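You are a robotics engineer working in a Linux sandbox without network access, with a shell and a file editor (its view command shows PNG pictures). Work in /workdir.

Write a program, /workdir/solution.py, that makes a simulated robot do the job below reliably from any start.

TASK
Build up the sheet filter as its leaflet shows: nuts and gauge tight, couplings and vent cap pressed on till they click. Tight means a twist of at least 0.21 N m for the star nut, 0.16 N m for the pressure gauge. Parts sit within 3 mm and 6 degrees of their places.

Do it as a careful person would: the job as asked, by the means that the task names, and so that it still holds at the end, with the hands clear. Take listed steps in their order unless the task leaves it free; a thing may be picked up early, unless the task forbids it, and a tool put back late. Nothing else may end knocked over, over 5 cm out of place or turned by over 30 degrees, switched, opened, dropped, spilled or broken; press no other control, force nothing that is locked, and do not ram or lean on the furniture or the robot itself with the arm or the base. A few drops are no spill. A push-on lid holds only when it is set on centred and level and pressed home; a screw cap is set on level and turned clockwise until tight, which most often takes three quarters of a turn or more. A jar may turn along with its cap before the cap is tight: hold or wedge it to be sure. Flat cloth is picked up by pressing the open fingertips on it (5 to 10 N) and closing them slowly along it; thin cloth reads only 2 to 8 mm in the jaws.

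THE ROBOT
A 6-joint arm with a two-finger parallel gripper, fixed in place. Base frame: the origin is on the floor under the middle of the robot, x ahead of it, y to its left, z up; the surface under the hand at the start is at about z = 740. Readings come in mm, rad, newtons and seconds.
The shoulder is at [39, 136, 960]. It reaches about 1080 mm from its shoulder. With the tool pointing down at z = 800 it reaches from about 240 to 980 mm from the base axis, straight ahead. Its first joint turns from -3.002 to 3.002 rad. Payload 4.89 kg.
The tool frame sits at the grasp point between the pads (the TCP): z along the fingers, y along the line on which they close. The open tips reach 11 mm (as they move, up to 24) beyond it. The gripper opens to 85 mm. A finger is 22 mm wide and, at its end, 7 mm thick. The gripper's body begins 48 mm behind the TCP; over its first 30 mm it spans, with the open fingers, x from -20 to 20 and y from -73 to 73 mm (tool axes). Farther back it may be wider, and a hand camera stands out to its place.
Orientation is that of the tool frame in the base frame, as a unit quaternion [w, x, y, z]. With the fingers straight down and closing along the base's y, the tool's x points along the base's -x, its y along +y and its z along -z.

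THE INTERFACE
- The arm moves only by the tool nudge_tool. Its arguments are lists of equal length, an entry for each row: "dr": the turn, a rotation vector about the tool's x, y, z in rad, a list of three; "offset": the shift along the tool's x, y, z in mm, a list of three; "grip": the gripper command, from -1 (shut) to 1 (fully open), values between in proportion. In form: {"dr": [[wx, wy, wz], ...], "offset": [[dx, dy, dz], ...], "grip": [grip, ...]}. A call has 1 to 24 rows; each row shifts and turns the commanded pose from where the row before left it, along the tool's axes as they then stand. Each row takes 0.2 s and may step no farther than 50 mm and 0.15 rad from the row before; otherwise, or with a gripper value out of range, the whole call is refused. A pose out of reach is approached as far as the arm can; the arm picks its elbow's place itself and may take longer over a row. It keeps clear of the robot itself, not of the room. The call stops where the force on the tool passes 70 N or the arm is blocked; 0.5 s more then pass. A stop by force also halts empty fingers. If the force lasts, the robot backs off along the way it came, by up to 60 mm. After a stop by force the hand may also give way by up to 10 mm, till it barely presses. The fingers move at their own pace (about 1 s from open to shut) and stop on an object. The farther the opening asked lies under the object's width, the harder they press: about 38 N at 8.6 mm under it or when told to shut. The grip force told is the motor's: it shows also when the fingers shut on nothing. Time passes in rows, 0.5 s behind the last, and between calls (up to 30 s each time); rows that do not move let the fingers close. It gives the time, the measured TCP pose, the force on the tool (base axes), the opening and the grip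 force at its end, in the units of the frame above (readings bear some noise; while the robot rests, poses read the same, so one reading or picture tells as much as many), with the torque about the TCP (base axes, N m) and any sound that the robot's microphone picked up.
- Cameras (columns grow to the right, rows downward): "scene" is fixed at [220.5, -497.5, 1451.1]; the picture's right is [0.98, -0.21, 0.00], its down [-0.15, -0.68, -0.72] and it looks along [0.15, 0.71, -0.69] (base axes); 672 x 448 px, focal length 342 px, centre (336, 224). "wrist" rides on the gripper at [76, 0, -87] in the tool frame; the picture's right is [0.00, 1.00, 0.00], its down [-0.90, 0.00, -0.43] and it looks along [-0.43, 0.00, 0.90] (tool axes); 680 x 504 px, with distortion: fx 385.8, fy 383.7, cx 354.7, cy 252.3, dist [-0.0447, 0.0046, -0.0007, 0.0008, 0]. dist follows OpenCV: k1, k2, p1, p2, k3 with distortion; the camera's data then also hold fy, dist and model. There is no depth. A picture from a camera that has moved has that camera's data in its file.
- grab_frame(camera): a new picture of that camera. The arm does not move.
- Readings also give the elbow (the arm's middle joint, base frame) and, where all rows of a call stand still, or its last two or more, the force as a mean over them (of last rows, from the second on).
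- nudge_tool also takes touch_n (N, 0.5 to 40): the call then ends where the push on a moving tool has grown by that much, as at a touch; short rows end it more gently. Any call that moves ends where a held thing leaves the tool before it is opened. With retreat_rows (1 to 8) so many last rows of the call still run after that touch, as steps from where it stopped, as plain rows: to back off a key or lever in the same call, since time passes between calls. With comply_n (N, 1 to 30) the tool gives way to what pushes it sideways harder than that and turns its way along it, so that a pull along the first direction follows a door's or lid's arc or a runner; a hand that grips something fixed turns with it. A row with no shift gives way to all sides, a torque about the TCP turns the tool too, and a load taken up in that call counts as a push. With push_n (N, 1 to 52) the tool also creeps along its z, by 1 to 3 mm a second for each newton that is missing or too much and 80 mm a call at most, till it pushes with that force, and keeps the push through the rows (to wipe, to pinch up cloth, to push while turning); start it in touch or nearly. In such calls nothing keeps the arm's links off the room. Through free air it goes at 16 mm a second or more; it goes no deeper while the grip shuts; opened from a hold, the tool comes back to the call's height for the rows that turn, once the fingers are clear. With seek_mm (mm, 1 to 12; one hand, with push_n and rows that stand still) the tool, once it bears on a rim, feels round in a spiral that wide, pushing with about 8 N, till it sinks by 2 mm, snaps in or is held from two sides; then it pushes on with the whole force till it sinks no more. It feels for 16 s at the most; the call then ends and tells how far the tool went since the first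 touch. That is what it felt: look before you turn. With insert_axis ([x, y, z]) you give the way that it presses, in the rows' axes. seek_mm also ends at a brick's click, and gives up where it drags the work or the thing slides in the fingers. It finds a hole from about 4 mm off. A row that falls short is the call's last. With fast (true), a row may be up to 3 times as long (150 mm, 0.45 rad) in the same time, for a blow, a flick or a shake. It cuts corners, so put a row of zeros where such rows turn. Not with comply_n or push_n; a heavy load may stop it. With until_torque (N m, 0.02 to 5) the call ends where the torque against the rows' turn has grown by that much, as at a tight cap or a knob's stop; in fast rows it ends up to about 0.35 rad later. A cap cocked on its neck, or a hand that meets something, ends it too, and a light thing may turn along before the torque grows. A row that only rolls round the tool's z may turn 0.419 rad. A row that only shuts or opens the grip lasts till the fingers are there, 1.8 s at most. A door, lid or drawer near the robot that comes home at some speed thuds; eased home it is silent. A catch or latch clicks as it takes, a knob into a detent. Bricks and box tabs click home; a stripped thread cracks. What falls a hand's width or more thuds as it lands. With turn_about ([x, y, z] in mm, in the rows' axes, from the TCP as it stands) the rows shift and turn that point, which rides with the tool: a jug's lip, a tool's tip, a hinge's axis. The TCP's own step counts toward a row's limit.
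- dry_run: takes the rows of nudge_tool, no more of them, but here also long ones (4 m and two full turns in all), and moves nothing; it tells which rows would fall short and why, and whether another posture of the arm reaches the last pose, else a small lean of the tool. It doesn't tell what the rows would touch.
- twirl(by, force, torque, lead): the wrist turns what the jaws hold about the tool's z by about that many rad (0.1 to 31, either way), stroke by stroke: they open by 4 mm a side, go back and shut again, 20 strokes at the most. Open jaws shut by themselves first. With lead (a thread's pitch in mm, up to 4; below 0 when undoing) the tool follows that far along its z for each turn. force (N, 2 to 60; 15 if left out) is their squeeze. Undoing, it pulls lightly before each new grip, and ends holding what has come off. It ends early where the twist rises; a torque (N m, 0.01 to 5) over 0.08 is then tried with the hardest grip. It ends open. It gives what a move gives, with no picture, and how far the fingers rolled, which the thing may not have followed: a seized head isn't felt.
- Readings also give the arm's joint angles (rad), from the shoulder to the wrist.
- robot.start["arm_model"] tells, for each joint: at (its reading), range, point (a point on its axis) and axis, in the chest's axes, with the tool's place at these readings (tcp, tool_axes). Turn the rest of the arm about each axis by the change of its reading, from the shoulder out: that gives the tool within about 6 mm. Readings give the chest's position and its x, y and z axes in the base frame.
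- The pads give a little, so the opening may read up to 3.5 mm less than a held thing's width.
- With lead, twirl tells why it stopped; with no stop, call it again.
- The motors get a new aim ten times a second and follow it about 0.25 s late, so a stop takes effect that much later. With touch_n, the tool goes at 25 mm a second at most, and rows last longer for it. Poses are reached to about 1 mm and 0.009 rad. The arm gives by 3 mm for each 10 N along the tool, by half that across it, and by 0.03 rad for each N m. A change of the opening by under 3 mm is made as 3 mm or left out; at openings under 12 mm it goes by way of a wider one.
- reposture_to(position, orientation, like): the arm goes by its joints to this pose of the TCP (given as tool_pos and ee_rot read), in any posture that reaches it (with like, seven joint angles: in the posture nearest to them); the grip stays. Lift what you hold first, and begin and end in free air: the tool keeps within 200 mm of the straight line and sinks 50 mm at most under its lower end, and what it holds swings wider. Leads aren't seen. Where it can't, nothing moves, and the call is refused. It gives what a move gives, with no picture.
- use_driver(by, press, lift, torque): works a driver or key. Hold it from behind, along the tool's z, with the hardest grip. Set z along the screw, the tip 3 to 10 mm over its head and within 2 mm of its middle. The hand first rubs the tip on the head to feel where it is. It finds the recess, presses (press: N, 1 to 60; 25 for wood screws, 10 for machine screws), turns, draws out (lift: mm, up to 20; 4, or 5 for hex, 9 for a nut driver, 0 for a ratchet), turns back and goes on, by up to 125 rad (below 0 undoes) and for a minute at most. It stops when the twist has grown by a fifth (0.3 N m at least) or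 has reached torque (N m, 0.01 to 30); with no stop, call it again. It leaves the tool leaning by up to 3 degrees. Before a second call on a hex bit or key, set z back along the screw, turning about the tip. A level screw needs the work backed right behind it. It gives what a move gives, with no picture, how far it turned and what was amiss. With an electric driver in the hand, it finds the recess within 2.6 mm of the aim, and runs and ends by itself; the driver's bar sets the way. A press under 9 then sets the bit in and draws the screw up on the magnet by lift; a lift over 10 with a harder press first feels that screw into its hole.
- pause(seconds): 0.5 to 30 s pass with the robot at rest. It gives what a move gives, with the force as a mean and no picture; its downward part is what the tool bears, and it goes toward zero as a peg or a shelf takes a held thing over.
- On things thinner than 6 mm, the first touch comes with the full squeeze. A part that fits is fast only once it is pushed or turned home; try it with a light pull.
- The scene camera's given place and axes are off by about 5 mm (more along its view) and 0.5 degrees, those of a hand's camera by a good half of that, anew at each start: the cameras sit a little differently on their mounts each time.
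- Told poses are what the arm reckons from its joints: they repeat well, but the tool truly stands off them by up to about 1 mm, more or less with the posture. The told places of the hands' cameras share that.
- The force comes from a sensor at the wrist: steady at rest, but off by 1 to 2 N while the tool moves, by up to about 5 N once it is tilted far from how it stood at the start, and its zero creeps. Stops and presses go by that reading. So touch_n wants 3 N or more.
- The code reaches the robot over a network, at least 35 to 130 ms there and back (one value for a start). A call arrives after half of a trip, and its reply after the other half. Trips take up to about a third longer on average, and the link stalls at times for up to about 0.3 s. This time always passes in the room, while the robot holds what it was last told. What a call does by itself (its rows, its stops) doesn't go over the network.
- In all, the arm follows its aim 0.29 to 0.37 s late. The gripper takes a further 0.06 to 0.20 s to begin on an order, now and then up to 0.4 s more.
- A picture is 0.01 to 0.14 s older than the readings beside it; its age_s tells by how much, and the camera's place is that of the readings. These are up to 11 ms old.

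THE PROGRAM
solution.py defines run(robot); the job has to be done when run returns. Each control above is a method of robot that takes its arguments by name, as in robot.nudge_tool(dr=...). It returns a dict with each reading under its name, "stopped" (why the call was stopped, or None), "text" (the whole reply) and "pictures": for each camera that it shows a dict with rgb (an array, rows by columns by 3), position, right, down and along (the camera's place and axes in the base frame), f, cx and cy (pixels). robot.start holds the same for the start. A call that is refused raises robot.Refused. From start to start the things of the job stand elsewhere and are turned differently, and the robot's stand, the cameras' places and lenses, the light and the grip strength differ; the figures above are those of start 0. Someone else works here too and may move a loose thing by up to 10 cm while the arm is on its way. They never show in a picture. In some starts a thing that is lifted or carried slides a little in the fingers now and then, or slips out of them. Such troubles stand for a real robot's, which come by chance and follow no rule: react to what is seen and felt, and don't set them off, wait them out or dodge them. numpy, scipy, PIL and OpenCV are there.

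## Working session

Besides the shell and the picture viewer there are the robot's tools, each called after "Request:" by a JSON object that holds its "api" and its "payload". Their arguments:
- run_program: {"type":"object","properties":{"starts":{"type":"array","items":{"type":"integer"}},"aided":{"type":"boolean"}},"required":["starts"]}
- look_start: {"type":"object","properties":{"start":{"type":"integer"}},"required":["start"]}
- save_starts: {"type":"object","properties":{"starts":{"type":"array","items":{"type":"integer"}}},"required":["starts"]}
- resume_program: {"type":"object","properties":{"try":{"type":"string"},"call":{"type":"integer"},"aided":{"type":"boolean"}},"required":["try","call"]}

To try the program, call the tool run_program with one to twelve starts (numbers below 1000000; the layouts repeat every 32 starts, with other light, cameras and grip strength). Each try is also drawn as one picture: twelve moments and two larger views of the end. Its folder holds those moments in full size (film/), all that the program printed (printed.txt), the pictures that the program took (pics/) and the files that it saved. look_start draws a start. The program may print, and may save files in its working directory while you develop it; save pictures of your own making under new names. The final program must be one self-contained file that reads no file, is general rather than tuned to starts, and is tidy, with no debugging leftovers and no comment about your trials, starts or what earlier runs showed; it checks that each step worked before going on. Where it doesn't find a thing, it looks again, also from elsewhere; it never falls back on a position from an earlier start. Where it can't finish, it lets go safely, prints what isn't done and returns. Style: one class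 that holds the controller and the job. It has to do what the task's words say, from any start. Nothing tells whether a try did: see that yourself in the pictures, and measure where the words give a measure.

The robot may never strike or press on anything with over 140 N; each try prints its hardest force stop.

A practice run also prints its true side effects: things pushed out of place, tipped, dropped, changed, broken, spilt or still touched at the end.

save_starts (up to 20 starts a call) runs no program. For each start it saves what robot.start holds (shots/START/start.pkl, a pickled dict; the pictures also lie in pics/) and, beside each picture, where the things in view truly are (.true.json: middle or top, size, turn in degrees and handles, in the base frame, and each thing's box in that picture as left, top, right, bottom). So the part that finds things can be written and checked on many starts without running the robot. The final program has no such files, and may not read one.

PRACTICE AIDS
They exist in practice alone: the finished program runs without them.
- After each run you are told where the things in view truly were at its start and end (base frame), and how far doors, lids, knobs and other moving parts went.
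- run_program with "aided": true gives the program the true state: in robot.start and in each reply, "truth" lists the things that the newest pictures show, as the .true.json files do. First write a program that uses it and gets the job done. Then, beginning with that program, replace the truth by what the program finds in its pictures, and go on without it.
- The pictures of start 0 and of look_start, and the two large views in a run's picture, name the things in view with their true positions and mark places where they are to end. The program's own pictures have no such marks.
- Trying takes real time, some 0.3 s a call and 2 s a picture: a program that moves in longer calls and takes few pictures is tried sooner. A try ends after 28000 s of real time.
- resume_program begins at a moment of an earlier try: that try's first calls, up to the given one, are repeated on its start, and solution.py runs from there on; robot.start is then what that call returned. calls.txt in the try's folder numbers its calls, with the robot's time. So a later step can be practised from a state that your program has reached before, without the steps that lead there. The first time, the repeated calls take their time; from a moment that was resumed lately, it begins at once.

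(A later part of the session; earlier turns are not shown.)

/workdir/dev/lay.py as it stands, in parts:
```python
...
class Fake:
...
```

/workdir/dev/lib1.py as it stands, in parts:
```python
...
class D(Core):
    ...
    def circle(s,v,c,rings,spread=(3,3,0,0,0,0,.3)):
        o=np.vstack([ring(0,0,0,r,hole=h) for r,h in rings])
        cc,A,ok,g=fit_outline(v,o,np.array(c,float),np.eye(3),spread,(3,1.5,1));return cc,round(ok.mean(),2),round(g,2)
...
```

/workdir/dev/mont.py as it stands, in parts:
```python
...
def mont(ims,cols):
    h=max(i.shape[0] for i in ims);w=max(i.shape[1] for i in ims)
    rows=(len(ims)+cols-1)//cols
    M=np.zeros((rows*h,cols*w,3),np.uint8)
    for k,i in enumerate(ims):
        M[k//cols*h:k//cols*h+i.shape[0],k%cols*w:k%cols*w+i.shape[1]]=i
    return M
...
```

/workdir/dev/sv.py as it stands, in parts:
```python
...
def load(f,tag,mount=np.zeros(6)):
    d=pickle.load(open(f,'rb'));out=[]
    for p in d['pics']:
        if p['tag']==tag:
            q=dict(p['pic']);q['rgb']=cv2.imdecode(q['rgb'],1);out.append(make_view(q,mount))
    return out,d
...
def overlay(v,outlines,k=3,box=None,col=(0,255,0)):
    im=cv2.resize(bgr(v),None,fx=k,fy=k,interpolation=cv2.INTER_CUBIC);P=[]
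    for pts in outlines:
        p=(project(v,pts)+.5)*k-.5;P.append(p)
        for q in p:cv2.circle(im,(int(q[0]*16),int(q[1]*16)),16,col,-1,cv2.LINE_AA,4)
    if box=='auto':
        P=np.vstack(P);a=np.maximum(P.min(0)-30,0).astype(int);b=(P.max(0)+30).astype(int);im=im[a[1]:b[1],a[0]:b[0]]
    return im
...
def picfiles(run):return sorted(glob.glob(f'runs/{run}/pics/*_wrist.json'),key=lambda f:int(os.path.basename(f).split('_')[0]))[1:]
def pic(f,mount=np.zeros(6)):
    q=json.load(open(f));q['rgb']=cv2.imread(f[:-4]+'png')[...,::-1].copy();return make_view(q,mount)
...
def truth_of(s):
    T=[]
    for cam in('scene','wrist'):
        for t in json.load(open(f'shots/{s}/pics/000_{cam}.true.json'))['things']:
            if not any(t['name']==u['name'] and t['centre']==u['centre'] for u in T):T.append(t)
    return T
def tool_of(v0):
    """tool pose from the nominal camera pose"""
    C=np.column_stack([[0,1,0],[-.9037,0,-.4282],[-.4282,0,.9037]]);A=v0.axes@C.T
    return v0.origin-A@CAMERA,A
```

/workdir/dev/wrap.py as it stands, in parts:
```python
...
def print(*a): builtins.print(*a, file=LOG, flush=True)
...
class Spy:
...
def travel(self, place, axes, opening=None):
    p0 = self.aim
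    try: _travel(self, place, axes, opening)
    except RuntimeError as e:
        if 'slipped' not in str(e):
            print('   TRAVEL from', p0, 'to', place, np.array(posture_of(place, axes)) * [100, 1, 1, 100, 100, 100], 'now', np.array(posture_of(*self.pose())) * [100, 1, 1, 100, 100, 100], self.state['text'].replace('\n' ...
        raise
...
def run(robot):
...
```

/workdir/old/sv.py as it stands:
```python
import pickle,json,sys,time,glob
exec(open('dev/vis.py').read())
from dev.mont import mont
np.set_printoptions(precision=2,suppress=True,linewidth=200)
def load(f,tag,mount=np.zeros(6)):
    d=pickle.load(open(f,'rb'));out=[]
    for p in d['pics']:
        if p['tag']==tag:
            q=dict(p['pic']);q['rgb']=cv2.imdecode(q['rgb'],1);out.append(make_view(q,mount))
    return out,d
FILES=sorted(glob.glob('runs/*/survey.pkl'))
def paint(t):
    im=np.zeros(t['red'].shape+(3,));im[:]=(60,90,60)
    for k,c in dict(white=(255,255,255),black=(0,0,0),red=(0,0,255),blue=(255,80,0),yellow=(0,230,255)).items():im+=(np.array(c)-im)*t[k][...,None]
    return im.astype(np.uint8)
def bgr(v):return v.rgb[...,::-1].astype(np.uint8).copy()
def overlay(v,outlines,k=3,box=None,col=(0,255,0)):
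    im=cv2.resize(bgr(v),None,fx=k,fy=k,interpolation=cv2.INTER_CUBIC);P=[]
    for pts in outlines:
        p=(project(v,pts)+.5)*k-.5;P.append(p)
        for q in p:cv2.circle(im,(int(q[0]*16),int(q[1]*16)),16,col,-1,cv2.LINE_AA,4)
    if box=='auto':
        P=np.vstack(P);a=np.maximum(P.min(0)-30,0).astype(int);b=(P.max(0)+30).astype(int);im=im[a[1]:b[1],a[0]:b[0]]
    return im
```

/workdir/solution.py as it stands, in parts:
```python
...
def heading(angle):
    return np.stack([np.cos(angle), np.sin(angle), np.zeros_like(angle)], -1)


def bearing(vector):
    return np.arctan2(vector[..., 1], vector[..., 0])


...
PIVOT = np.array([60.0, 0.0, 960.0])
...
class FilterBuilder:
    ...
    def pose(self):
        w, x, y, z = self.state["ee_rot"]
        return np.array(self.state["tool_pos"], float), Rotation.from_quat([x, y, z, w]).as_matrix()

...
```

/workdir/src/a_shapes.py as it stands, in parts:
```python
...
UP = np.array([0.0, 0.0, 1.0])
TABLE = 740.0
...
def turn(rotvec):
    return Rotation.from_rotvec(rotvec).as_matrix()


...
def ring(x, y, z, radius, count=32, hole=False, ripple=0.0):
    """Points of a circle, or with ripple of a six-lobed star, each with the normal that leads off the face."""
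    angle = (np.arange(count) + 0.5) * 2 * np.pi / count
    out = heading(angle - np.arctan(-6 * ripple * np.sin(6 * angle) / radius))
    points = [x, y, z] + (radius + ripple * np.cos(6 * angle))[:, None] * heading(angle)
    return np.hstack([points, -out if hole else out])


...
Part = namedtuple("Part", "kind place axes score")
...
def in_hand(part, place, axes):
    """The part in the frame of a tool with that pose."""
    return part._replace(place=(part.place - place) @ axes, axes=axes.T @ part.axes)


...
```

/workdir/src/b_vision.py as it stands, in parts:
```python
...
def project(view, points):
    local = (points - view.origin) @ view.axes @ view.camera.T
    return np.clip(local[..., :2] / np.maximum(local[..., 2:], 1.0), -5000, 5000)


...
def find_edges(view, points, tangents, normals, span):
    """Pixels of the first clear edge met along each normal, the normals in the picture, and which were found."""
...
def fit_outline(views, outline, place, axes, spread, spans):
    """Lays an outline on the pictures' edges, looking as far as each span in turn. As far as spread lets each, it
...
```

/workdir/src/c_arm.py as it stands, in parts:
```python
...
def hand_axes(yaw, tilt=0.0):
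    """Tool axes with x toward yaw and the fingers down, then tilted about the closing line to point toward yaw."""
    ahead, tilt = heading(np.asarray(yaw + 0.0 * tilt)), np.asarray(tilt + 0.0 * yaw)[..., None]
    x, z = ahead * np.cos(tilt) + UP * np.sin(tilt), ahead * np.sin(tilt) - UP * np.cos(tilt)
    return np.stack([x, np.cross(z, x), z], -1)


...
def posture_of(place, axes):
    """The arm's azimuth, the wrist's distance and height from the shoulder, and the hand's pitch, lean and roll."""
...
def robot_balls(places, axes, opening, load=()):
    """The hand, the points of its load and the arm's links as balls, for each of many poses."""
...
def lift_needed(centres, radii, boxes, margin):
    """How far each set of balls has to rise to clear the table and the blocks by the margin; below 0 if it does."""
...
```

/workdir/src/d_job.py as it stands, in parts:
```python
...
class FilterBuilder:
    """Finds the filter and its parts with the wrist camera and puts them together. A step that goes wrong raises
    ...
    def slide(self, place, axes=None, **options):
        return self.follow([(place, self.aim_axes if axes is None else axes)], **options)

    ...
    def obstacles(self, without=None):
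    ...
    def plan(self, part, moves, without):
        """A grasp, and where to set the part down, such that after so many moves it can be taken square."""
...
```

View /workdir/dev/o.png

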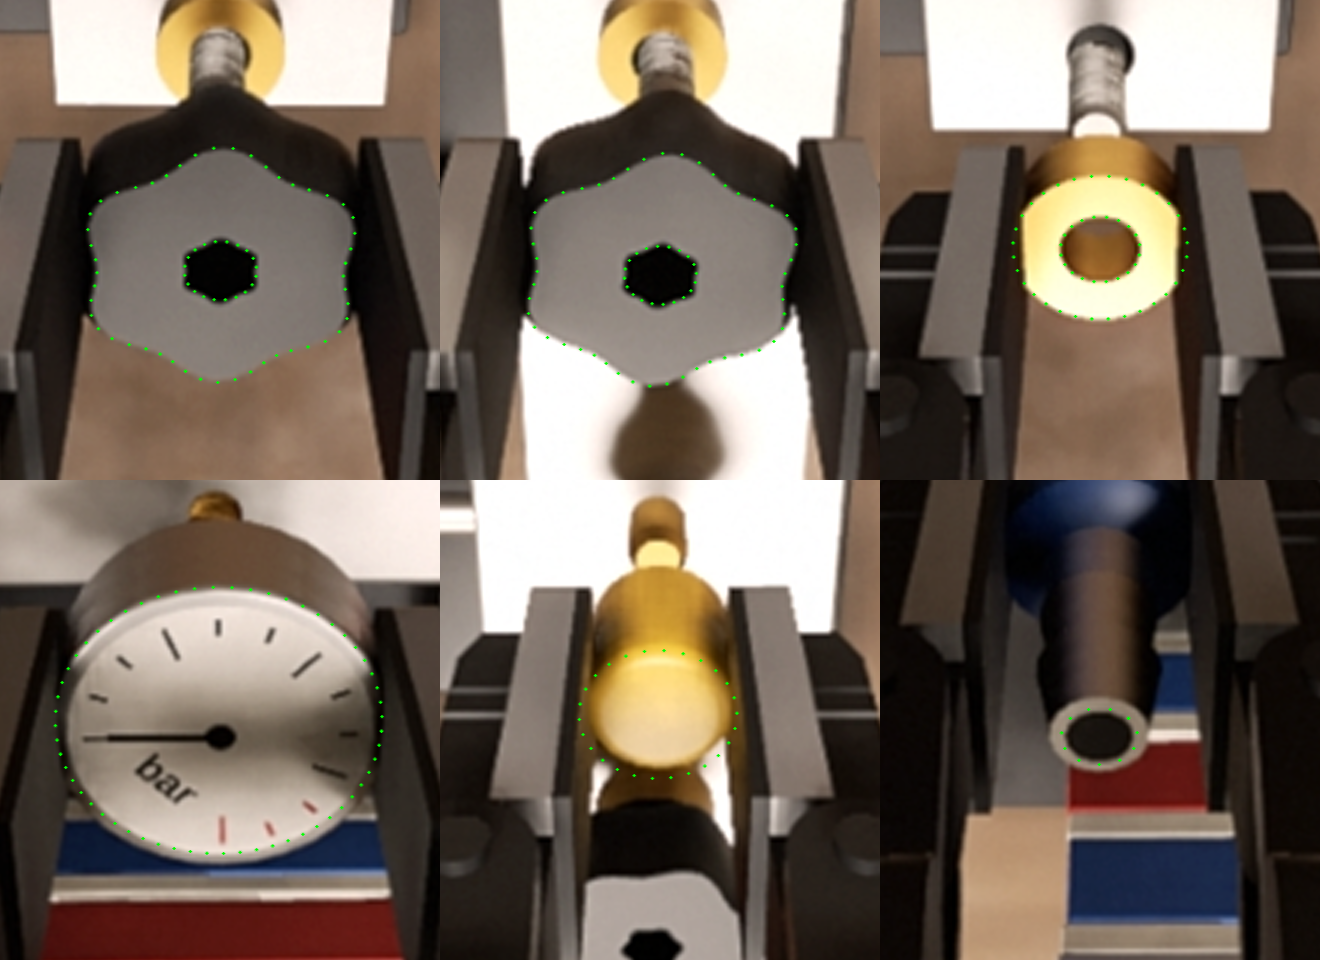

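```bash
cd /workdir && cat >> dev/sv.py <<'EOF'
import re
def holds(run):
    """(kind, picture index, expected foot z in the tool frame, log line) of each in-hand look"""
    out=[]
    for l in open(f'runs/{run}/log.txt'):
        m=re.match(r'  take\(<([a-z ]+) \[.*<G \[([^\]]*)\].*sq(\d)',l)
        if m:kind,z=m[1],float(m[2].split()[2])-TABLE-(11.6 if m[1]=='sheet' else 0)
        m=re.match(r'  measure_hold\(\) #\d+-\d+ pic(\d+)',l)
        if m:out.append((kind,int(m[1]),z,l))
    return out
EOF
cat > dev/t.py <<'EOF'
from dev.sv import *
RINGS={'nut':[(14.2,20,False,1.15),(3.8,20,True,0)],'collar':[(9.6,9,False,0),(4.4,9,True,0)],'gauge':[(17,29,False,0),(1.5,30,True,0)],'vent cap':[(7.5,17,False,0)],'coupling':[(4.4,44,False,0),(3.1,44,True,0)]}
for K,rings in RINGS.items():
  for run in('025_start1','025_start7','025_start21'):
    c=pickle.load(open(f'runs/{run}/cal.pkl','rb'));F=picfiles(run)
    for kind,k,z,l in holds(run):
        if K not in kind:continue
        v=pic(F[k],c['mount']);place,axes=tool_of(pic(F[k]));sq=axes@np.diag([1,-1,-1]);s=f'{K} {run[4:]} z{z:.1f}'
        for r,h,hole,rip in rings:
            f=max((fit_outline([v],ring(0,0,0,r,48,hole,rip),place+axes[:,2]*(z-h)+sh*axes[:,0],sq,[2,.7,0,0,0,.1,1],(1.5,1,.7,.5)) for sh in(0,-1,1)),key=lambda f:f.hits)
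            best=max(np.arange(-1.5,1.5,.05),key=lambda g:-np.mean(np.minimum(1.,np.abs([np.sum((project(v,f.place+ring(0,0,0,r+g,48,hole,rip)[:,:3]@f.axes.T)-e)*a,1) for e,a,cl in[find_edges(v,f.place+ring(0,0,0,r+g,48,hole,rip)[:,:3]@f.axes.T,np.cross(UP,ring(0,0,0,r,48,hole,rip)[:,3:])@f.axes.T,ring(0,0,0,r,48,hole,rip)[:,3:]@f.axes.T,.5)]]))))
            s+=f' | r={r+best:.2f} xy={((f.place-place)@axes)[:2]} h{f.hits:.2f}'
        print(s)
EOF
python -m dev.t; grep -h "RAISED\|^[a-z]" runs/025_start7/log.txt runs/025_start21/log.txt | cut -c1-200
```

```text
nut start1 z31.3 | r=14.10 xy=[-0.38 -0.18] h0.94 | r=3.80 xy=[-0.41 -0.17] h1.00
nut start1 z31.3 | r=14.00 xy=[-0.94 -0.15] h0.90 | r=3.75 xy=[-1.05 -0.19] h1.00
nut start7 z31.3 | r=13.80 xy=[0.13 0.05] h0.77 | r=4.10 xy=[0.18 0.16] h0.94
nut start7 z31.3 | r=13.90 xy=[0.31 0.09] h0.81 | r=3.85 xy=[0.22 0.15] h0.92
nut start21 z31.3 | r=14.05 xy=[-0.38 -0.17] h0.92 | r=3.65 xy=[-0.36 -0.15] h1.00
nut start21 z31.3 | r=14.05 xy=[-0.74 -0.17] h0.96 | r=3.70 xy=[-0.85 -0.13] h1.00
collar start1 z25.9 | r=9.60 xy=[-0.29 -0.2 ] h0.85 | r=4.30 xy=[-0.27 -0.17] h1.00
collar start1 z25.9 | r=9.60 xy=[ 0.52 -0.17] h0.71 | r=4.40 xy=[ 0.55 -0.17] h0.98
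collar start7 z25.9 | r=9.40 xy=[0.82 0.07] h0.79 | r=4.55 xy=[0.92 0.13] h0.96
collar start7 z25.9 | r=9.40 xy=[0.41 0.12] h0.75 | r=4.55 xy=[0.52 0.05] h0.98
collar start21 z25.9 | r=9.70 xy=[-0.62 -0.16] h0.81 | r=4.30 xy=[-0.61 -0.14] h1.00
collar start21 z25.9 | r=9.65 xy=[ 0.13 -0.19] h0.62 | r=4.40 xy=[ 0.11 -0.17] h0.98
gauge start1 z40.6 | r=16.10 xy=[-0.27 -0.14] h0.94 | r=1.45 xy=[ 0.5  -0.16] h1.00
gauge start7 z40.6 | r=17.30 xy=[-0.97  0.15] h0.69 | r=1.55 xy=[-1.27  0.08] h0.98
gauge start21 z40.6 | r=16.85 xy=[-1.09  0.26] h0.71 | r=1.35 xy=[ 0.31 -0.11] h1.00
vent cap start1 z30.5 | r=6.60 xy=[-1.47 -0.35] h0.83
vent cap start7 z30.5 | r=6.95 xy=[-1.66  0.09] h0.90
vent cap start21 z30.5 | r=7.15 xy=[-1.26  0.3 ] h0.75
coupling start1 z29.8 | r=3.60 xy=[0.1  0.09] h0.65 | r=3.45 xy=[-1.31  0.43] h0.69
coupling start1 z29.8 | r=3.60 xy=[-0.03  0.48] h0.71 | r=2.75 xy=[-0.54 -0.27] h1.00
coupling start21 z29.8 | r=3.60 xy=[-0.67  0.38] h0.69 | r=4.30 xy=[-1.35 -0.09] h0.98
coupling start21 z29.8 | r=4.30 xy=[ 0.13 -0.11] h0.90 | r=3.35 xy=[-0.86 -0.33] h0.73
  take(<nut [889.2 253.8 740. ] z[  0   0 100] yaw80 s0.64> <G [889.2 253.8 771.3] z[   0    0 -100] o42 p0 sq1>) #228-232 RAISED the jaws did not close on the nut
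nut: the jaws did not close on the nut
  set_down([592.2 221.7 770.3] M) #273-274 RAISED the arm did not get where it was sent: stopped in row 13: the arm was blocked (forearm on something outside); the commanded pose is now the measured o
nut: the arm did not get where it was sent: stopped in row 13: the arm was blocked (forearm on something outside); the commanded pose is now the measured one
  take(<nut [625.9 168.6 747. ] z[ 40 -69  60] yaw-16 sinf> <G [634.7 153.4 772.6] z[ -7  12 -99] o42 p-45 sq0>) #292-296 RAISED the jaws did not close on the nut
nut: the jaws did not close on the nut
  take(<blue coupling [ 534.7 -372.1  750.3] z[-87  50   0] yaw-120 sinf> <G [ 510.  -360.7  770. ] z[ 62 -21 -75] o34 p50 sq0>) #519-520 RAISED the arm did not get where it was sent: stopped in row 1
blue coupling: the arm did not get where it was sent: stopped in row 18: the arm was blocked (forearm on something outside); the commanded pose is now the measured one
  take(<blue coupling [ 534.7 -372.9  750.3] z[-87  50   0] yaw-120 sinf> <G [ 510.  -361.5  770. ] z[ 62 -21 -75] o34 p50 sq0>) #527-528 RAISED the arm did not get where it was sent: stopped in row 1
blue coupling: the arm did not get where it was sent: stopped in row 18: the arm was blocked; the commanded pose is now the measured one
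  take(<blue coupling [ 534.7 -372.1  750.3] z[-87  50   0] yaw-120 sinf> <G [ 510.  -360.7  770. ] z[ 62 -21 -75] o34 p50 sq0>) #535-536 RAISED the arm did not get where it was sent: stopped in row 1
blue coupling: the arm did not get where it was sent: stopped in row 18: the arm was blocked (forearm on something outside); the commanded pose is now the measured one
  take(<blue coupling [ 535.5 -372.9  750.3] z[-87  50   0] yaw-120 sinf> <G [ 510.8 -361.5  770. ] z[ 62 -21 -75] o34 p-50 sq0>) #543-545 RAISED the arm did not get where it was sent: stopped in row 
blue coupling: the arm did not get where it was sent: stopped in row 11: the arm was blocked; the commanded pose is now the measured one
  take(<blue coupling [ 534.7 -372.9  750.3] z[-87  50   0] yaw-120 sinf> <G [ 505.6 -358.7  769.3] z[ 67 -25 -70] o34 p45 sq0>) #553-554 RAISED the arm did not get where it was sent: stopped in row 1
blue coupling: the arm did not get where it was sent: stopped in row 18: the arm was blocked (forearm on something outside); the commanded pose is now the measured one
  take(<blue coupling [ 534.7 -372.9  750.3] z[-87  50   0] yaw-120 sinf> <G [ 510.  -361.5  770. ] z[ 62 -21 -75] o34 p-50 sq0>) #561-563 RAISED the arm did not get where it was sent: stopped in row 
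blue coupling: the arm did not get where it was sent: stopped in row 11: the arm was blocked (forearm on something outside); the commanded pose is now the measured one
  do_step(blue coupling) #500-563 RAISED limit t=1490.9 fitted=14src/a_shapes.py:42: RuntimeWarning: invalid value encountered in divide
  out = heading(angle - np.arctan(-6 * ripple * np.sin(6 * angle) / radius))
```

```bash
cd /workdir && grep -n "leaflet\|calibrate" runs/025_start7/log.txt | cut -c1-200; sed -n '/do_step(collar) #.*-22[0-9] /,/do_step(nut) #.*-3[0-9][0-9] /p' runs/025_start7/log.txt | cut -c1-330 | head -60
```

```text
2:  calibrate() #43-53 pic21-26 t=96 cpu=0.7 ->  <base [705.8 -48.8 740. ] z[  0   0 100] yaw90 s0.90> mount [ 2.2 -0.2  0.1 -1.4 -0.7  0.5]
3:  take_stock() #53-53 pic26-26 t=96 cpu=35.2 ->  <leaflet [523.8 -49.4 740. ] z[  0   0 100] yaw90 s0.71>
  do_step(collar) #208-223 pic55-58 t=455 cpu=2.3 ->  
  inspect(<nut [889.2 253.4 740. ] z[  0   0 100] yaw80 s0.64> 120 M) #223-228 pic58-60 t=466 cpu=2.4 -> <nut [889.2 253.8 740. ] z[  0   0 100] yaw80 s0.64> 
      #231 nudge_tool {'touch_n': 6} p=[889.8 253.6 771.3] F=[ 0.  -0.3  0.5] w=42.4 gf=0.1  
  take(<nut [889.2 253.8 740. ] z[  0   0 100] yaw80 s0.64> <G [889.2 253.8 771.3] z[   0    0 -100] o42 p0 sq1>) #228-232 RAISED the jaws did not close on the nut
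nut: the jaws did not close on the nut
  recover() #232-234 pic60-60 t=477 cpu=0.0 ->  
  inspect(<nut [889.2 253.8 740. ] z[  0   0 100] yaw80 s0.64> 120 M) #234-239 pic60-62 t=486 cpu=2.1 -> <nut [872.5 333.  740. ] z[  0   0 100] yaw80 s0.64> 
  inspect(<nut [872.5 333.  740. ] z[  0   0 100] yaw80 s0.64> 120 M) #239-243 pic62-64 t=492 cpu=2.6 -> <nut [871.7 332.2 740. ] z[  0   0 100] yaw80 s0.64> 
      #247 nudge_tool {'touch_n': 6} p=[871.8 332.  771.1] F=[ 0.1 -0.6  0.9] w=42.0 gf=0.0  
  take(<nut [871.7 332.2 740. ] z[  0   0 100] yaw80 s0.64> <G [871.7 332.2 771.3] z[   0    0 -100] o42 p0 sq1>) #243-248 pic64-64 t=507 cpu=0.1 ->  w=31.9
  measure_hold() #250-251 pic64-65 t=518 cpu=0.1 ->  <nut [-3.2  0.4 36.3] z[   0    0 -100] yaw-2 s0.64>
      #253 nudge_tool {'touch_n': 6} p=[705.8   6.  899. ] F=[ 0.3 -0.1  1.8] w=31.9 gf=71.0 stopped in row 5: the force on the tool changed by as much as was aske 
      #254 nudge_tool {'push_n': 9, 'seek_mm': 4} p=[705.2   2.4 891.1] F=[ 0.  -0.4  1.6] w=31.9 gf=70.1 stopped in row 3: it sank and bears again, or is held from two sides;  
  put_on(nut) #248-254 pic64-65 t=527 cpu=0.3 ->  
      #255 twirl {'by': 14, 'lead': 1.25, 'torque': 0.32} p=[705.1   2.4 890.1] F=[-0.3 -0.2  0.3] w=47.7 gf=0.0  fingers rolled: 13.998
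      #256 twirl {'by': 14, 'lead': 1.25, 'torque': 0.32} p=[705.    2.3 888.5] F=[-0.5 -0.5  0.8] w=47.7 gf=0.1  fingers rolled: 13.998
      #257 twirl {'by': 14, 'lead': 1.25, 'torque': 0.32} p=[705.2   1.9 888.1] F=[-0.2 -0.3  0.4] w=47.7 gf=0.0 the twist at the wrist rose to the torque asked for fingers rolled: 9.111 stopped: the twist at the wrist rose to the torque asked for
      #262 nudge_tool {'touch_n': 4} p=[705.8   3.2 896.3] F=[ 0.  -0.1  1.4] w=0.0 gf=56.6 stopped in row 7: the force on the tool changed by as much as was aske 
  feel_top(nut) #259-262 pic65-65 t=714 cpu=0.1 -> -1.59 
  make_fast(nut) #254-263 pic65-65 t=715 cpu=0.3 ->  
  do_step(nut) #223-263 pic58-65 t=715 cpu=9.2 ->  
  inspect(<nut [426.7 268.7 740. ] z[  0   0 100] yaw60 s0.45> 120 M) #263-268 pic65-67 t=726 cpu=3.4 -> <nut [426.3 267.9 740. ] z[  0   0 100] yaw60 s0.45> 
      #272 nudge_tool {'touch_n': 6} p=[420.9 264.8 770.4] F=[ 0.9 -0.6  0. ] w=42.4 gf=0.1  
  take(<nut [426.3 267.9 740. ] z[  0   0 100] yaw60 s0.45> <G [421.2 264.9 770.3] z[ 30  17 -94] o42 p-20 sq0>) #268-273 pic67-67 t=740 cpu=0.1 ->  w=27.5
      #274 nudge_tool {} p=[582.3 234.  854.6] F=[ 0.4 -0.5 -0.1] w=27.5 gf=52.1 stopped in row 13: the arm was blocked (forearm on something outside); 
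  set_down([592.2 221.7 770.3] M) #273-274 RAISED the arm did not get where it was sent: stopped in row 13: the arm was blocked (forearm on something outside); the commanded pose is now the measured one
nut: the arm did not get where it was sent: stopped in row 13: the arm was blocked (forearm on something outside); the commanded pose is now the measured one
      #276 nudge_tool {'touch_n': 3.5} p=[630.8 163.2 768.6] F=[-0.4  0.6  2.3] w=27.5 gf=52.5 stopped in row 8: the force on the tool changed by as much as was aske 
  set_down([630.4 163.  773.1] M) #274-279 pic67-67 t=752 cpu=0.1 ->  
  recover() #274-279 pic67-67 t=752 cpu=0.4 ->  
  inspect(<nut [627.1 149.3 742.1] z[16 62 77] yaw112 sinf> 120 M) #279-284 pic67-69 t=759 cpu=2.3 ->  
  inspect(<nut [627.1 149.3 742.1] z[16 62 77] yaw112 sinf> 250 M) #284-288 pic69-71 t=766 cpu=3.1 -> <nut [628.1 149.3 747. ] z[27 75 60] yaw114 sinf> 
  inspect(<nut [628.1 149.3 747. ] z[27 75 60] yaw114 sinf> 120 M) #288-292 pic71-73 t=773 cpu=2.8 -> <nut [625.9 168.6 747. ] z[ 40 -69  60] yaw-16 sinf> 
      #295 nudge_tool {'touch_n': 6} p=[633.8 153.4 772.7] F=[-0.6 -0.2  1. ] w=41.6 gf=0.0  
  take(<nut [625.9 168.6 747. ] z[ 40 -69  60] yaw-16 sinf> <G [634.7 153.4 772.6] z[ -7  12 -99] o42 p-45 sq0>) #292-296 RAISED the jaws did not close on the nut
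nut: the jaws did not close on the nut
  recover() #296-298 pic73-73 t=789 cpu=0.0 ->  
  inspect(<nut [625.9 168.6 747. ] z[ 40 -69  60] yaw-16 sinf> 120 M) #298-303 pic73-75 t=795 cpu=4.2 -> <nut [627.6 148.5 747. ] z[27 75 60] yaw114 sinf> 
      #306 nudge_tool {'touch_n': 6} p=[632.8 162.6 772. ] F=[-0.7  0.6  1.4] w=42.0 gf=0.1  
  take(<nut [627.6 148.5 747. ] z[27 75 60] yaw114 sinf> <G [632.8 162.6 772.3] z[ -8 -21 -97] o42 p-40 sq0>) #303-307 pic75-75 t=811 cpu=0.1 ->  w=27.5
      #309 nudge_tool {'touch_n': 3.5} p=[660.9 146.1 768. ] F=[ 0.9 -0.3  0.8] w=27.5 gf=53.0 stopped in row 7: the force on the tool changed by as much as was aske 
  set_down([661.  146.9 767.3] M) #307-312 pic75-75 t=819 cpu=0.1 ->  
  inspect(<nut [663.7 156.7 742. ] z[  0   0 100] yaw105 sinf> 120 M) #312-318 pic75-77 t=831 cpu=3.3 -> <nut [663.9 158.7 740. ] z[  0   0 100] yaw40 sinf> 
      #321 nudge_tool {'touch_n': 6} p=[663.5 158.6 771.8] F=[ 0.  -0.1  1.3] w=42.4 gf=0.1  
  take(<nut [663.9 158.7 740. ] z[  0   0 100] yaw40 sinf> <G [663.9 158.7 771.3] z[   0    0 -100] o42 p0 sq1>) #318-322 pic77-77 t=842 cpu=0.1 ->  w=31.5
  measure_hold() #323-324 pic77-78 t=848 cpu=0.1 ->  <nut [-3.2  0.5 36.6] z[   0    0 -100] yaw-6 sinf>
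      #326 nudge_tool {'touch_n': 6} p=[706.1 -97.8 899.5] F=[-0.1  0.3  1.6] w=31.5 gf=70.3 stopped in row 5: the force on the tool changed by as much as was aske 
      #327 nudge_tool {'push_n': 9, 'seek_mm': 4} p=[ 705.3 -101.1  892.1] F=[-0.5 -0.5  2.5] w=31.5 gf=71.2 stopped in row 3: it sank and bears again, or is held from two sides;  
  put_on(nut) #322-327 pic77-78 t=858 cpu=0.3 ->  
      #328 twirl {'by': 14, 'lead': 1.25, 'torque': 0.32} p=[ 705.7 -101.3  889.9] F=[-0.4  0.   1.4] w=47.2 gf=0.1  fingers rolled: 13.998
      #329 twirl {'by': 14, 'lead': 1.25, 'torque': 0.32} p=[ 705.5 -101.2  887.4] F=[-0.3 -0.2  1.4] w=47.2 gf=0.1  fingers rolled: 13.998
      #330 twirl {'by': 14, 'lead': 1.25, 'torque': 0.32} p=[ 705.3 -101.2  886. ] F=[-0.4  0.   1.3] w=46.4 gf=0.1 the twist at the wrist rose to the torque asked for fingers rolled: 10.088 stopped: the twist at the wrist rose to the torque asked for
      #335 nudge_tool {'touch_n': 4} p=[ 706.4 -100.8  896.3] F=[-0.4 -0.4  1.9] w=0.0 gf=56.7 stopped in row 7: the force on the tool changed by as much as was aske 
  feel_top(nut) #332-335 pic78-78 t=1057 cpu=0.1 -> -1.59 
  make_fast(nut) #327-336 pic78-78 t=1058 cpu=0.5 ->  
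  do_step(nut) #263-336 pic65-78 t=1058 cpu=25.7 ->  
```

View /workdir/runs/025_start7/film.png

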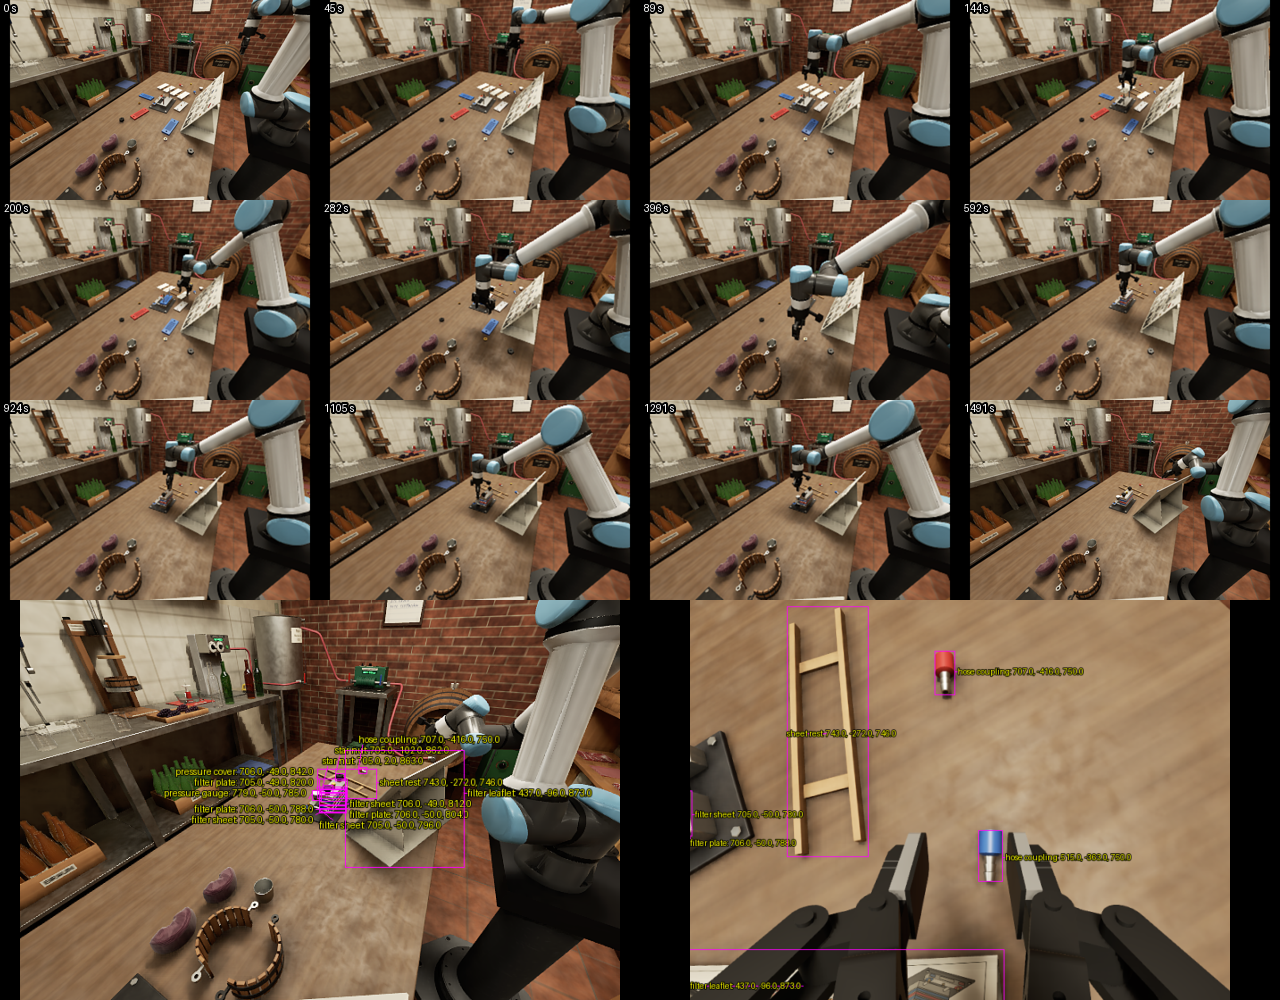

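```bash
cd /workdir && cat > dev/t.py <<'EOF'
from dev.lay import *
run='025_start7';c=pickle.load(open(f'runs/{run}/cal.pkl','rb'));F=picfiles(run)
L=Part(*c['leaflet']);print(L)
for s in (7,29,1,21):
    print([t for t in truth_of(s) if 'leaflet' in t['name']])
out=np.array([[x,y,z] for x in np.linspace(-211,211,40) for y,z in((0,0),(135,265))]+[[x,135*t,265*t] for x in(-211,211) for t in np.linspace(0,1,30)])
ims=[overlay(pic(F[k],c['mount']),[L.place+out@L.axes.T],1) for k in(2,3,5,65,66,67)]
cv2.imwrite('dev/o.png',mont(ims,2))
b=FilterBuilder(R());b.leaflet=L
for p,ax in(([421.2,264.9,770.3],hand_axes(np.radians(30+180),np.radians(-20))),([582.3,234,854.6],hand_axes(np.radians(30+180),np.radians(-20)))):
    C,r=robot_balls(np.array([p]),ax[None],30)
    print([ (k-len(r),round(lift_needed(C[:,k:k+1],r[k:k+1],b.obstacles(),14)[0])) for k in range(len(r)-19,len(r))])
    print(C[0,-19:-16])
st=pickle.load(open('shots/7/start.pkl','rb'));print(st['arm_model'])
EOF
python -m dev.t
```

```text
Part(kind='leaflet', place=array([523.77, -49.39, 740.  ]), axes=array([[-0., -1., -0.],
       [ 1., -0., -0.],
       [ 0., -0.,  1.]]), score=np.float32(0.71038985))
[]
[{'name': 'filter leaflet', 'centre': [288.0, -383.0, 873.0], 'size': [420.0, 193.0, 265.0], 'yaw': 45.0, 'tilt': 0, 'foot_top_z': [740.0, 1005.0], 'box': [278, 117, 369, 325]}]
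[]
[]
[(-19, -162), (-18, -162), (-17, -162), (-16, -537), (-15, -537), (-14, -537), (-13, -507), (-12, -465), (-11, -423), (-10, -382), (-9, -340), (-8, -298), (-7, -256), (-6, -215), (-5, -351), (-4, -389), (-3, -428), (-2, -467), (-1, -506)]
[[296.3   68.55 964.38]
 [278.19 130.98 964.38]
 [258.97 197.25 964.38]]
[(-19, 6), (-18, 10), (-17, 10), (-16, -550), (-15, -550), (-14, -550), (-13, -528), (-12, -495), (-11, -461), (-10, -427), (-9, -393), (-8, -359), (-7, -325), (-6, -292), (-5, -357), (-4, -397), (-3, -437), (-2, -477), (-1, -518)]
[[ 433.55   47.69 1050.18]
 [ 425.32  112.17 1050.18]
 [ 416.58  180.61 1050.18]]
{'at': [-1.33884, -0.10193, 0.0, 1.73992, 1.63852, 1.5708, -1.33919], 'range': [[-2.96706, 2.96706], [-1.65806, 1.95477], [0.0, 0.0], [0.03491, 2.86234], [-1.15192, 4.76475], [-2.96706, 2.96706], [-3.05433, 3.05433]], 'point': [[60.0, 0.0, 0.0], [194.3, 31.7, 0.0], [194.3, 31.7, 0.0], [56.9, 43.7, 422.8], [146.8, -337.0, 396.5], [270.4, -307.8, 396.5], [293.4, -405.1, 296.5]], 'axis': [[0.0, 0.0, 1.0], [0.9732, 0.2299, 0.0], [0.0, 0.0, 0.0], [0.9732, 0.2299, 0.0], [-0.9732, -0.2299, 0.0], [-0.2299, 0.9732, -0.0005], [0.0001, -0.0005, -1.0]], 'slides': [False, False, False, False, False, False, False], 'tcp': [293.4, -405.2, 154.5], 'tool_axes': [[-1.0, -0.0004, -0.0001], [-0.0004, 1.0, -0.0005], [0.0001, -0.0005, -1.0]]}
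```

View /workdir/dev/o.png

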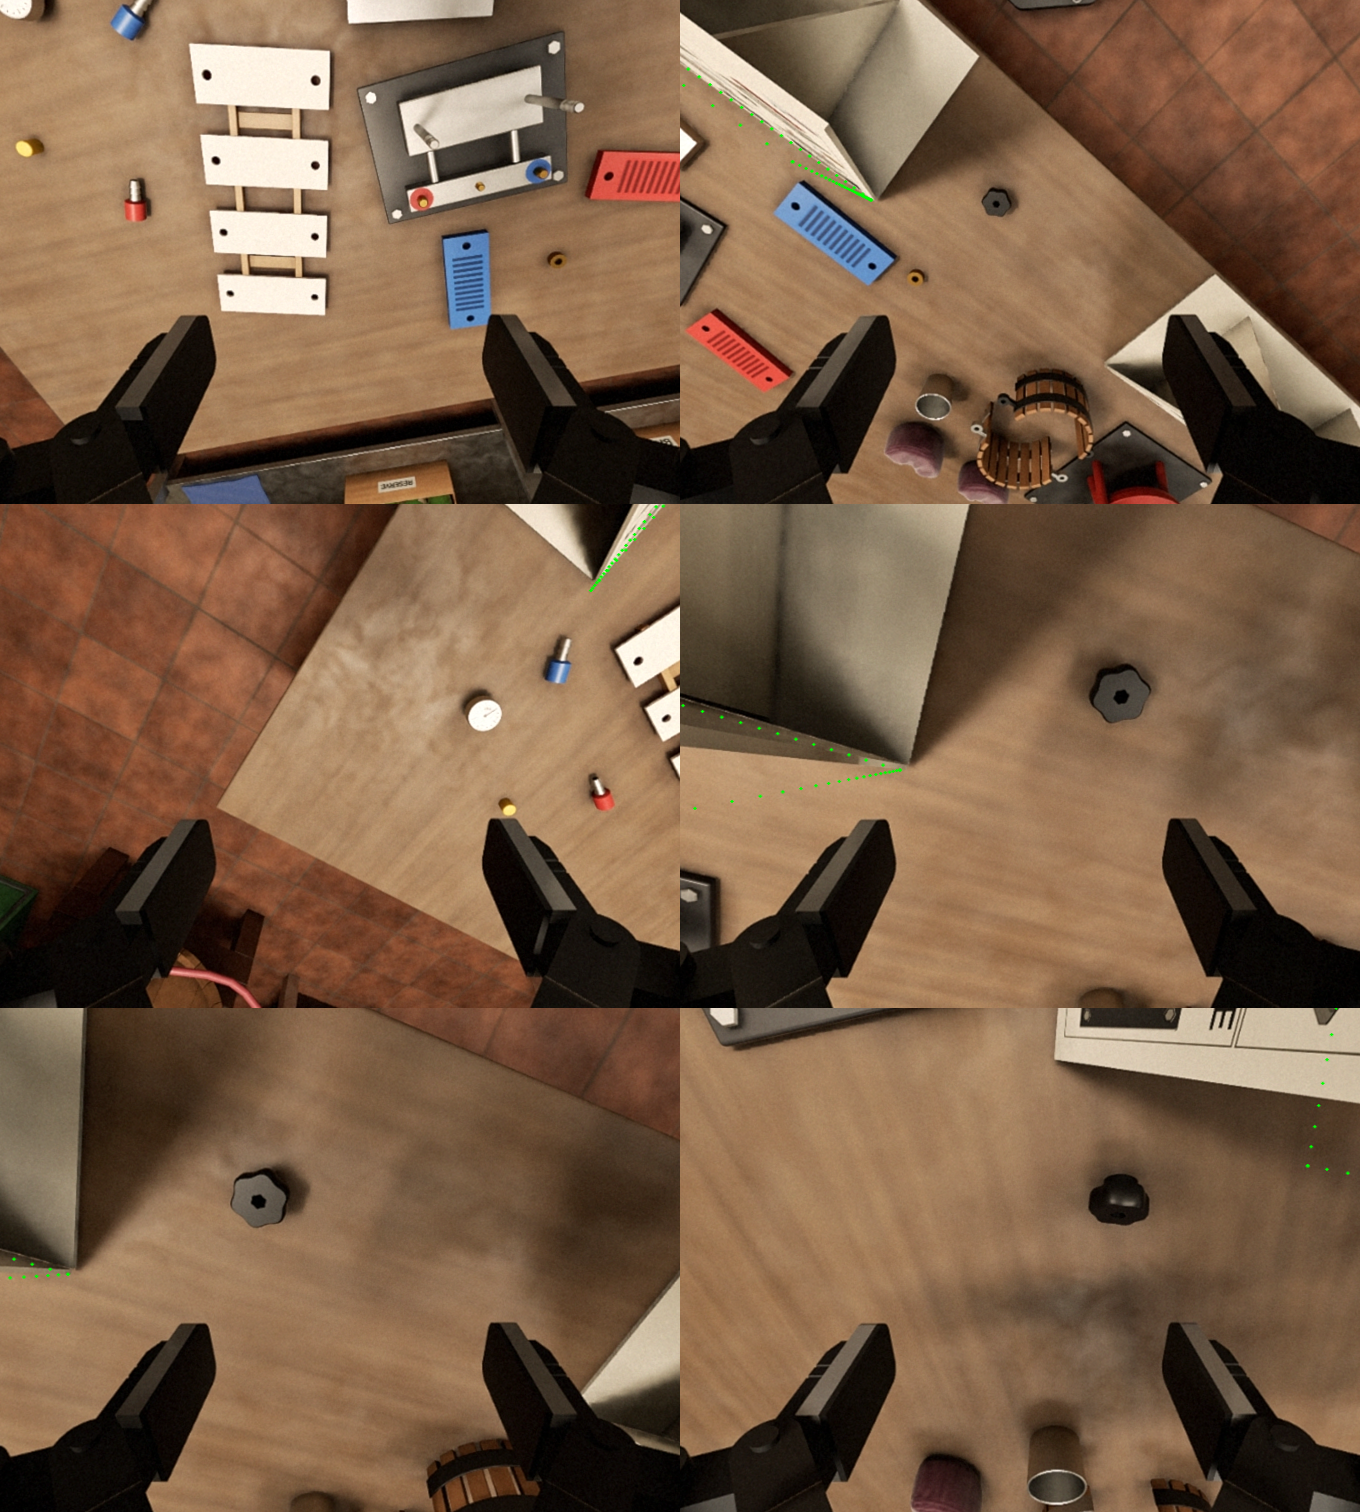

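```bash
cd /workdir && cat > dev/t.py <<'EOF'
from dev.lay import *
run='025_start7';c=pickle.load(open(f'runs/{run}/cal.pkl','rb'));F=picfiles(run)
st=pickle.load(open('shots/7/start.pkl','rb'));b=FilterBuilder(Fake(st));b.base=Part(*c['base']);b.leaflet=L=Part(*c['leaflet'])
b.zone=np.array([[-450,-220,0],[330,290,0.]]);nut=Part('nut',np.array([426.3,267.9,740]),turn(UP*np.radians(60)),1);b.loose=[nut]
p,A=tool_of(pic(F[66]));b.aim,b.aim_axes=b.robot.p,b.robot.R=p,A
g,r=b.plan(nut,1,nut);print(g.place,g.axes[:,2],g.axes[:,0],r[0],r[1][:,2])
def show(k):
    for p,A in b.robot.log[k:]:
        C,rad=robot_balls(p[None],A[None],30);loc=(C[0]-L.place)@L.axes
        t=np.clip((loc[:,1]*135+loc[:,2]*265)/(135**2+265**2),0,1);d=np.sqrt(np.maximum(abs(loc[:,0])-210,0)**2+(loc[:,1]-135*t)**2+(loc[:,2]-265*t)**2)-rad
        print(p.round(),np.array(posture_of(p,A))[3:],d.argmin()-len(d),round(d.min()),loc[-19].round(),loc[-17].round())
b.travel(g.place-30*g.axes[:,2],g.axes,42);b.slide(g.place);show(0);k=len(b.robot.log);print()
b.held=in_hand(nut,g.place,g.axes);b.loose=[];b.travel(r[0]+15*UP,r[1]);show(k)
EOF
python -m dev.t
```

```text
[421.17 264.94 770.27] [ 0.3   0.17 -0.94] [-0.81 -0.47 -0.34] [546.37 224.96 770.27] [-0.09  0.33 -0.94]
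[424. 320. 885.] [0.01 0.   0.09] -19 74 [205. 134. 387.] [326. 190. 387.]
[424. 320. 885.] [0.01 0.   0.09] -19 74 [205. 134. 387.] [326. 190. 387.]
[420. 300. 920.] [ 0.12  0.03 -0.01] -29 72 [171. 168. 409.] [295. 218. 409.]
[416. 280. 955.] [ 0.23  0.06 -0.12] -29 55 [141. 202. 428.] [267. 246. 428.]
[412. 260. 955.] [ 0.34  0.08 -0.23] -29 33 [114. 237. 410.] [243. 273. 410.]
[412. 260. 916.] [ 0.34  0.08 -0.23] -29 23 [114. 237. 370.] [243. 273. 370.]
[412. 260. 877.] [ 0.34  0.08 -0.23] -29 22 [114. 237. 331.] [243. 273. 331.]
[412. 260. 838.] [ 0.34  0.08 -0.23] -29 29 [114. 237. 292.] [243. 273. 292.]
[412. 260. 798.] [ 0.34  0.08 -0.23] -21 30 [114. 237. 253.] [243. 273. 253.]
[421. 265. 770.] [ 0.34  0.08 -0.23] -21 27 [119. 227. 224.] [248. 264. 224.]

[421. 265. 794.] [ 0.34  0.08 -0.23] -21 28 [119. 227. 248.] [248. 264. 248.]
[421. 265. 818.] [ 0.34  0.08 -0.23] -29 33 [119. 227. 272.] [248. 264. 272.]
[421. 265. 841.] [ 0.34  0.08 -0.23] -29 29 [119. 227. 295.] [248. 264. 295.]
[435. 275. 849.] [ 0.31  0.09 -0.32] -19 34 [127. 205. 308.] [256. 243. 308.]
[449. 285. 855.] [ 0.28  0.11 -0.42] -19 25 [135. 184. 319.] [263. 222. 319.]
[462. 293. 856.] [ 0.25  0.12 -0.53] -19 17 [141. 163. 324.] [269. 202. 324.]
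[474. 299. 859.] [ 0.22  0.14 -0.63] -19 18 [145. 145. 330.] [273. 183. 330.]
[486. 302. 859.] [ 0.19  0.16 -0.75] -19 21 [146. 128. 334.] [275. 164. 334.]
[497. 302. 859.] [ 0.16  0.18 -0.86] -18 25 [144. 113. 337.] [274. 147. 337.]
[506. 299. 859.] [ 0.13  0.21 -0.99] -18 30 [139.  99. 340.] [270. 131. 340.]
[515. 293. 857.] [ 0.1   0.23 -1.12] -18 35 [131.  88. 341.] [262. 116. 341.]
[523. 284. 850.] [ 0.07  0.26 -1.25] -18 37 [121.  79. 337.] [252. 103. 337.]
[529. 272. 829.] [ 0.03  0.28 -1.39] -17 28 [107.  71. 318.] [240.  90. 318.]
[535. 257. 818.] [-0.01  0.3  -1.53] -17 26 [ 92.  64. 310.] [225.  78. 310.]
[541. 242. 811.] [-0.05  0.32 -1.68] -17 31 [ 76.  58. 305.] [209.  66. 305.]
[546. 225. 807.] [-0.09  0.34 -1.83] -63 33 [ 58.  52. 303.] [192.  55. 303.]
[546. 225. 785.] [-0.09  0.34 -1.83] -63 24 [ 58.  52. 281.] [192.  55. 281.]
```

```bash
cd /workdir && cat > dev/x1.py <<'EOF'
def run(robot):
    b = FilterBuilder(Spy(robot))
    L = Part('l', np.array([523.77, -49.39, 740.]), turn(UP*np.pi/2), 1)
    for lx, ly in ((170, 135), (170, 185), (170, 95), (255, 135)):
        w = L.place + L.axes @ [lx, ly, 0]; az = bearing(w - PIVOT)
        p = w + 100*heading(az) + 134*heading(az + np.pi/2); ax = hand_axes(az + np.pi/2)
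        b.slide(np.array([*b.aim[:2], max(b.aim[2], 1060.)])); b.travel(np.array([*p[:2], 1060.]), ax, 30)
        b.slide(np.array([*p[:2], 860.]))
        b.slide(np.array([*p[:2], 770.]), step=4)
        builtins.print(lx, ly, 'wrist above top', b.pose()[0][2] + 242 - 1005, (b.state['stopped'] or '')[:80])
        b.slide(b.aim + 100*UP)
EOF
cat src/[a-z]_*.py dev/wrap.py dev/x1.py > solution.py
```

```text
(no output)
```

Request:
{"api": "run_program", "payload": {"starts": [7], "aided": true}}

```text
start 7: the program ran to its end; ended at 53 s after 21 calls; force stops 0; side effects: none; picture: runs/027_start7/film.png
truly, at the start (base frame, mm): filter sheet middle [861.0, -308.0, 754.0], turned 73.0 degrees; filter plate middle [907.0, -72.0, 746.0], turned 175.0 degrees; filter sheet middle [783.0, -284.0, 754.0], turned 73.0 degrees; filter plate middle [824.0, 140.0, 746.0], turned -106.0 degrees; filter sheet middle [704.0, -260.0, 754.0], turned 73.0 degrees; filter plate middle [582.0, 154.0, 746.0], turned 85.0 degrees; filter sheet middle [626.0, -235.0, 754.0], turned 73.0 degrees; pressure cover middle [591.0, -74.0, 752.0], turned 78.0 degrees; thrust collar middle [570.0, 255.0, 744.0], turned -27.0 degrees; star nut middle [889.0, 253.0, 750.0], turned 167.0 degrees; star nut middle [426.0, 268.0, 750.0], turned -88.0 degrees; pressure gauge middle [512.0, -418.0, 755.0], turned -154.0 degrees; hose coupling middle [707.0, -416.0, 750.0], turned 155.0 degrees; hose coupling middle [545.0, -328.0, 750.0], turned 120.0 degrees; vent cap middle [628.0, -496.0, 749.0], turned 172.0 degrees
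truly, at the end (base frame, mm): filter sheet middle [861.0, -308.0, 754.0], turned 73.0 degrees; filter plate middle [907.0, -72.0, 746.0], turned 175.0 degrees; filter sheet middle [783.0, -284.0, 754.0], turned 73.0 degrees; filter plate middle [824.0, 140.0, 746.0], turned -106.0 degrees; filter sheet middle [704.0, -260.0, 754.0], turned 73.0 degrees; filter plate middle [582.0, 154.0, 746.0], turned 85.0 degrees; filter sheet middle [626.0, -235.0, 754.0], turned 73.0 degrees; pressure cover middle [591.0, -74.0, 752.0], turned 78.0 degrees; thrust collar middle [570.0, 255.0, 744.0], turned -27.0 degrees; star nut middle [889.0, 253.0, 750.0], turned 167.0 degrees; star nut middle [426.0, 268.0, 750.0], turned -88.0 degrees; hose coupling middle [707.0, -416.0, 750.0], turned 155.0 degrees; hose coupling middle [545.0, -328.0, 750.0], turned 120.0 degrees; black-hooped basket half middle [594.0, 515.0, 776.0], turned 90.0 degrees; must cup middle [700.0, 380.0, 761.0], turned 90.0 degrees; silver-hooped basket half middle [701.0, 515.0, 776.0], turned -90.0 degrees
170 135 wrist above top 58.700000000000045 stopped in row 17: the arm was blocked (forearm on something outside); the comma
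170 185 wrist above top 59.299999999999955 stopped in row 16: the arm was blocked (forearm on something outside); the comma
170 95 wrist above top 7.0 
255 135 wrist above top 6.600000000000023
```

```bash
cd /workdir && cat > dev/t.py <<'EOF'
from dev.sv import *
ims=[]
for run in('025_start1','025_start7'):
    c=pickle.load(open(f'runs/{run}/cal.pkl','rb'));F=picfiles(run);L=Part(*c['leaflet']);V=[pic(f,c['mount']) for f in F[:26]];n=0
    for k,v in enumerate(V):
        for x in(-210,210):
            p=project(v,(L.place+L.axes@[x,150,265])[None])[0]
            if 40<p[0]<640 and 30<p[1]<480 and n<3 and ((L.place+L.axes@[x,150,265]-v.origin)@v.axes)[2]>50:
                im=overlay(v,[L.place+np.array([[x,135*t,265*t] for t in np.linspace(0,1,30)])@L.axes.T],1)
                for y,col in((150,(0,0,255)),(165,(255,0,0))):
                    for q in project(v,L.place+np.array([[x,y*t,265*t] for t in np.linspace(0,1,30)])@L.axes.T):cv2.circle(im,q.astype(int),1,col,-1)
                ims.append(im);n+=1
cv2.imwrite('dev/o.png',mont(ims,2))
EOF
python -m dev.t
```

```text
(no output)
```

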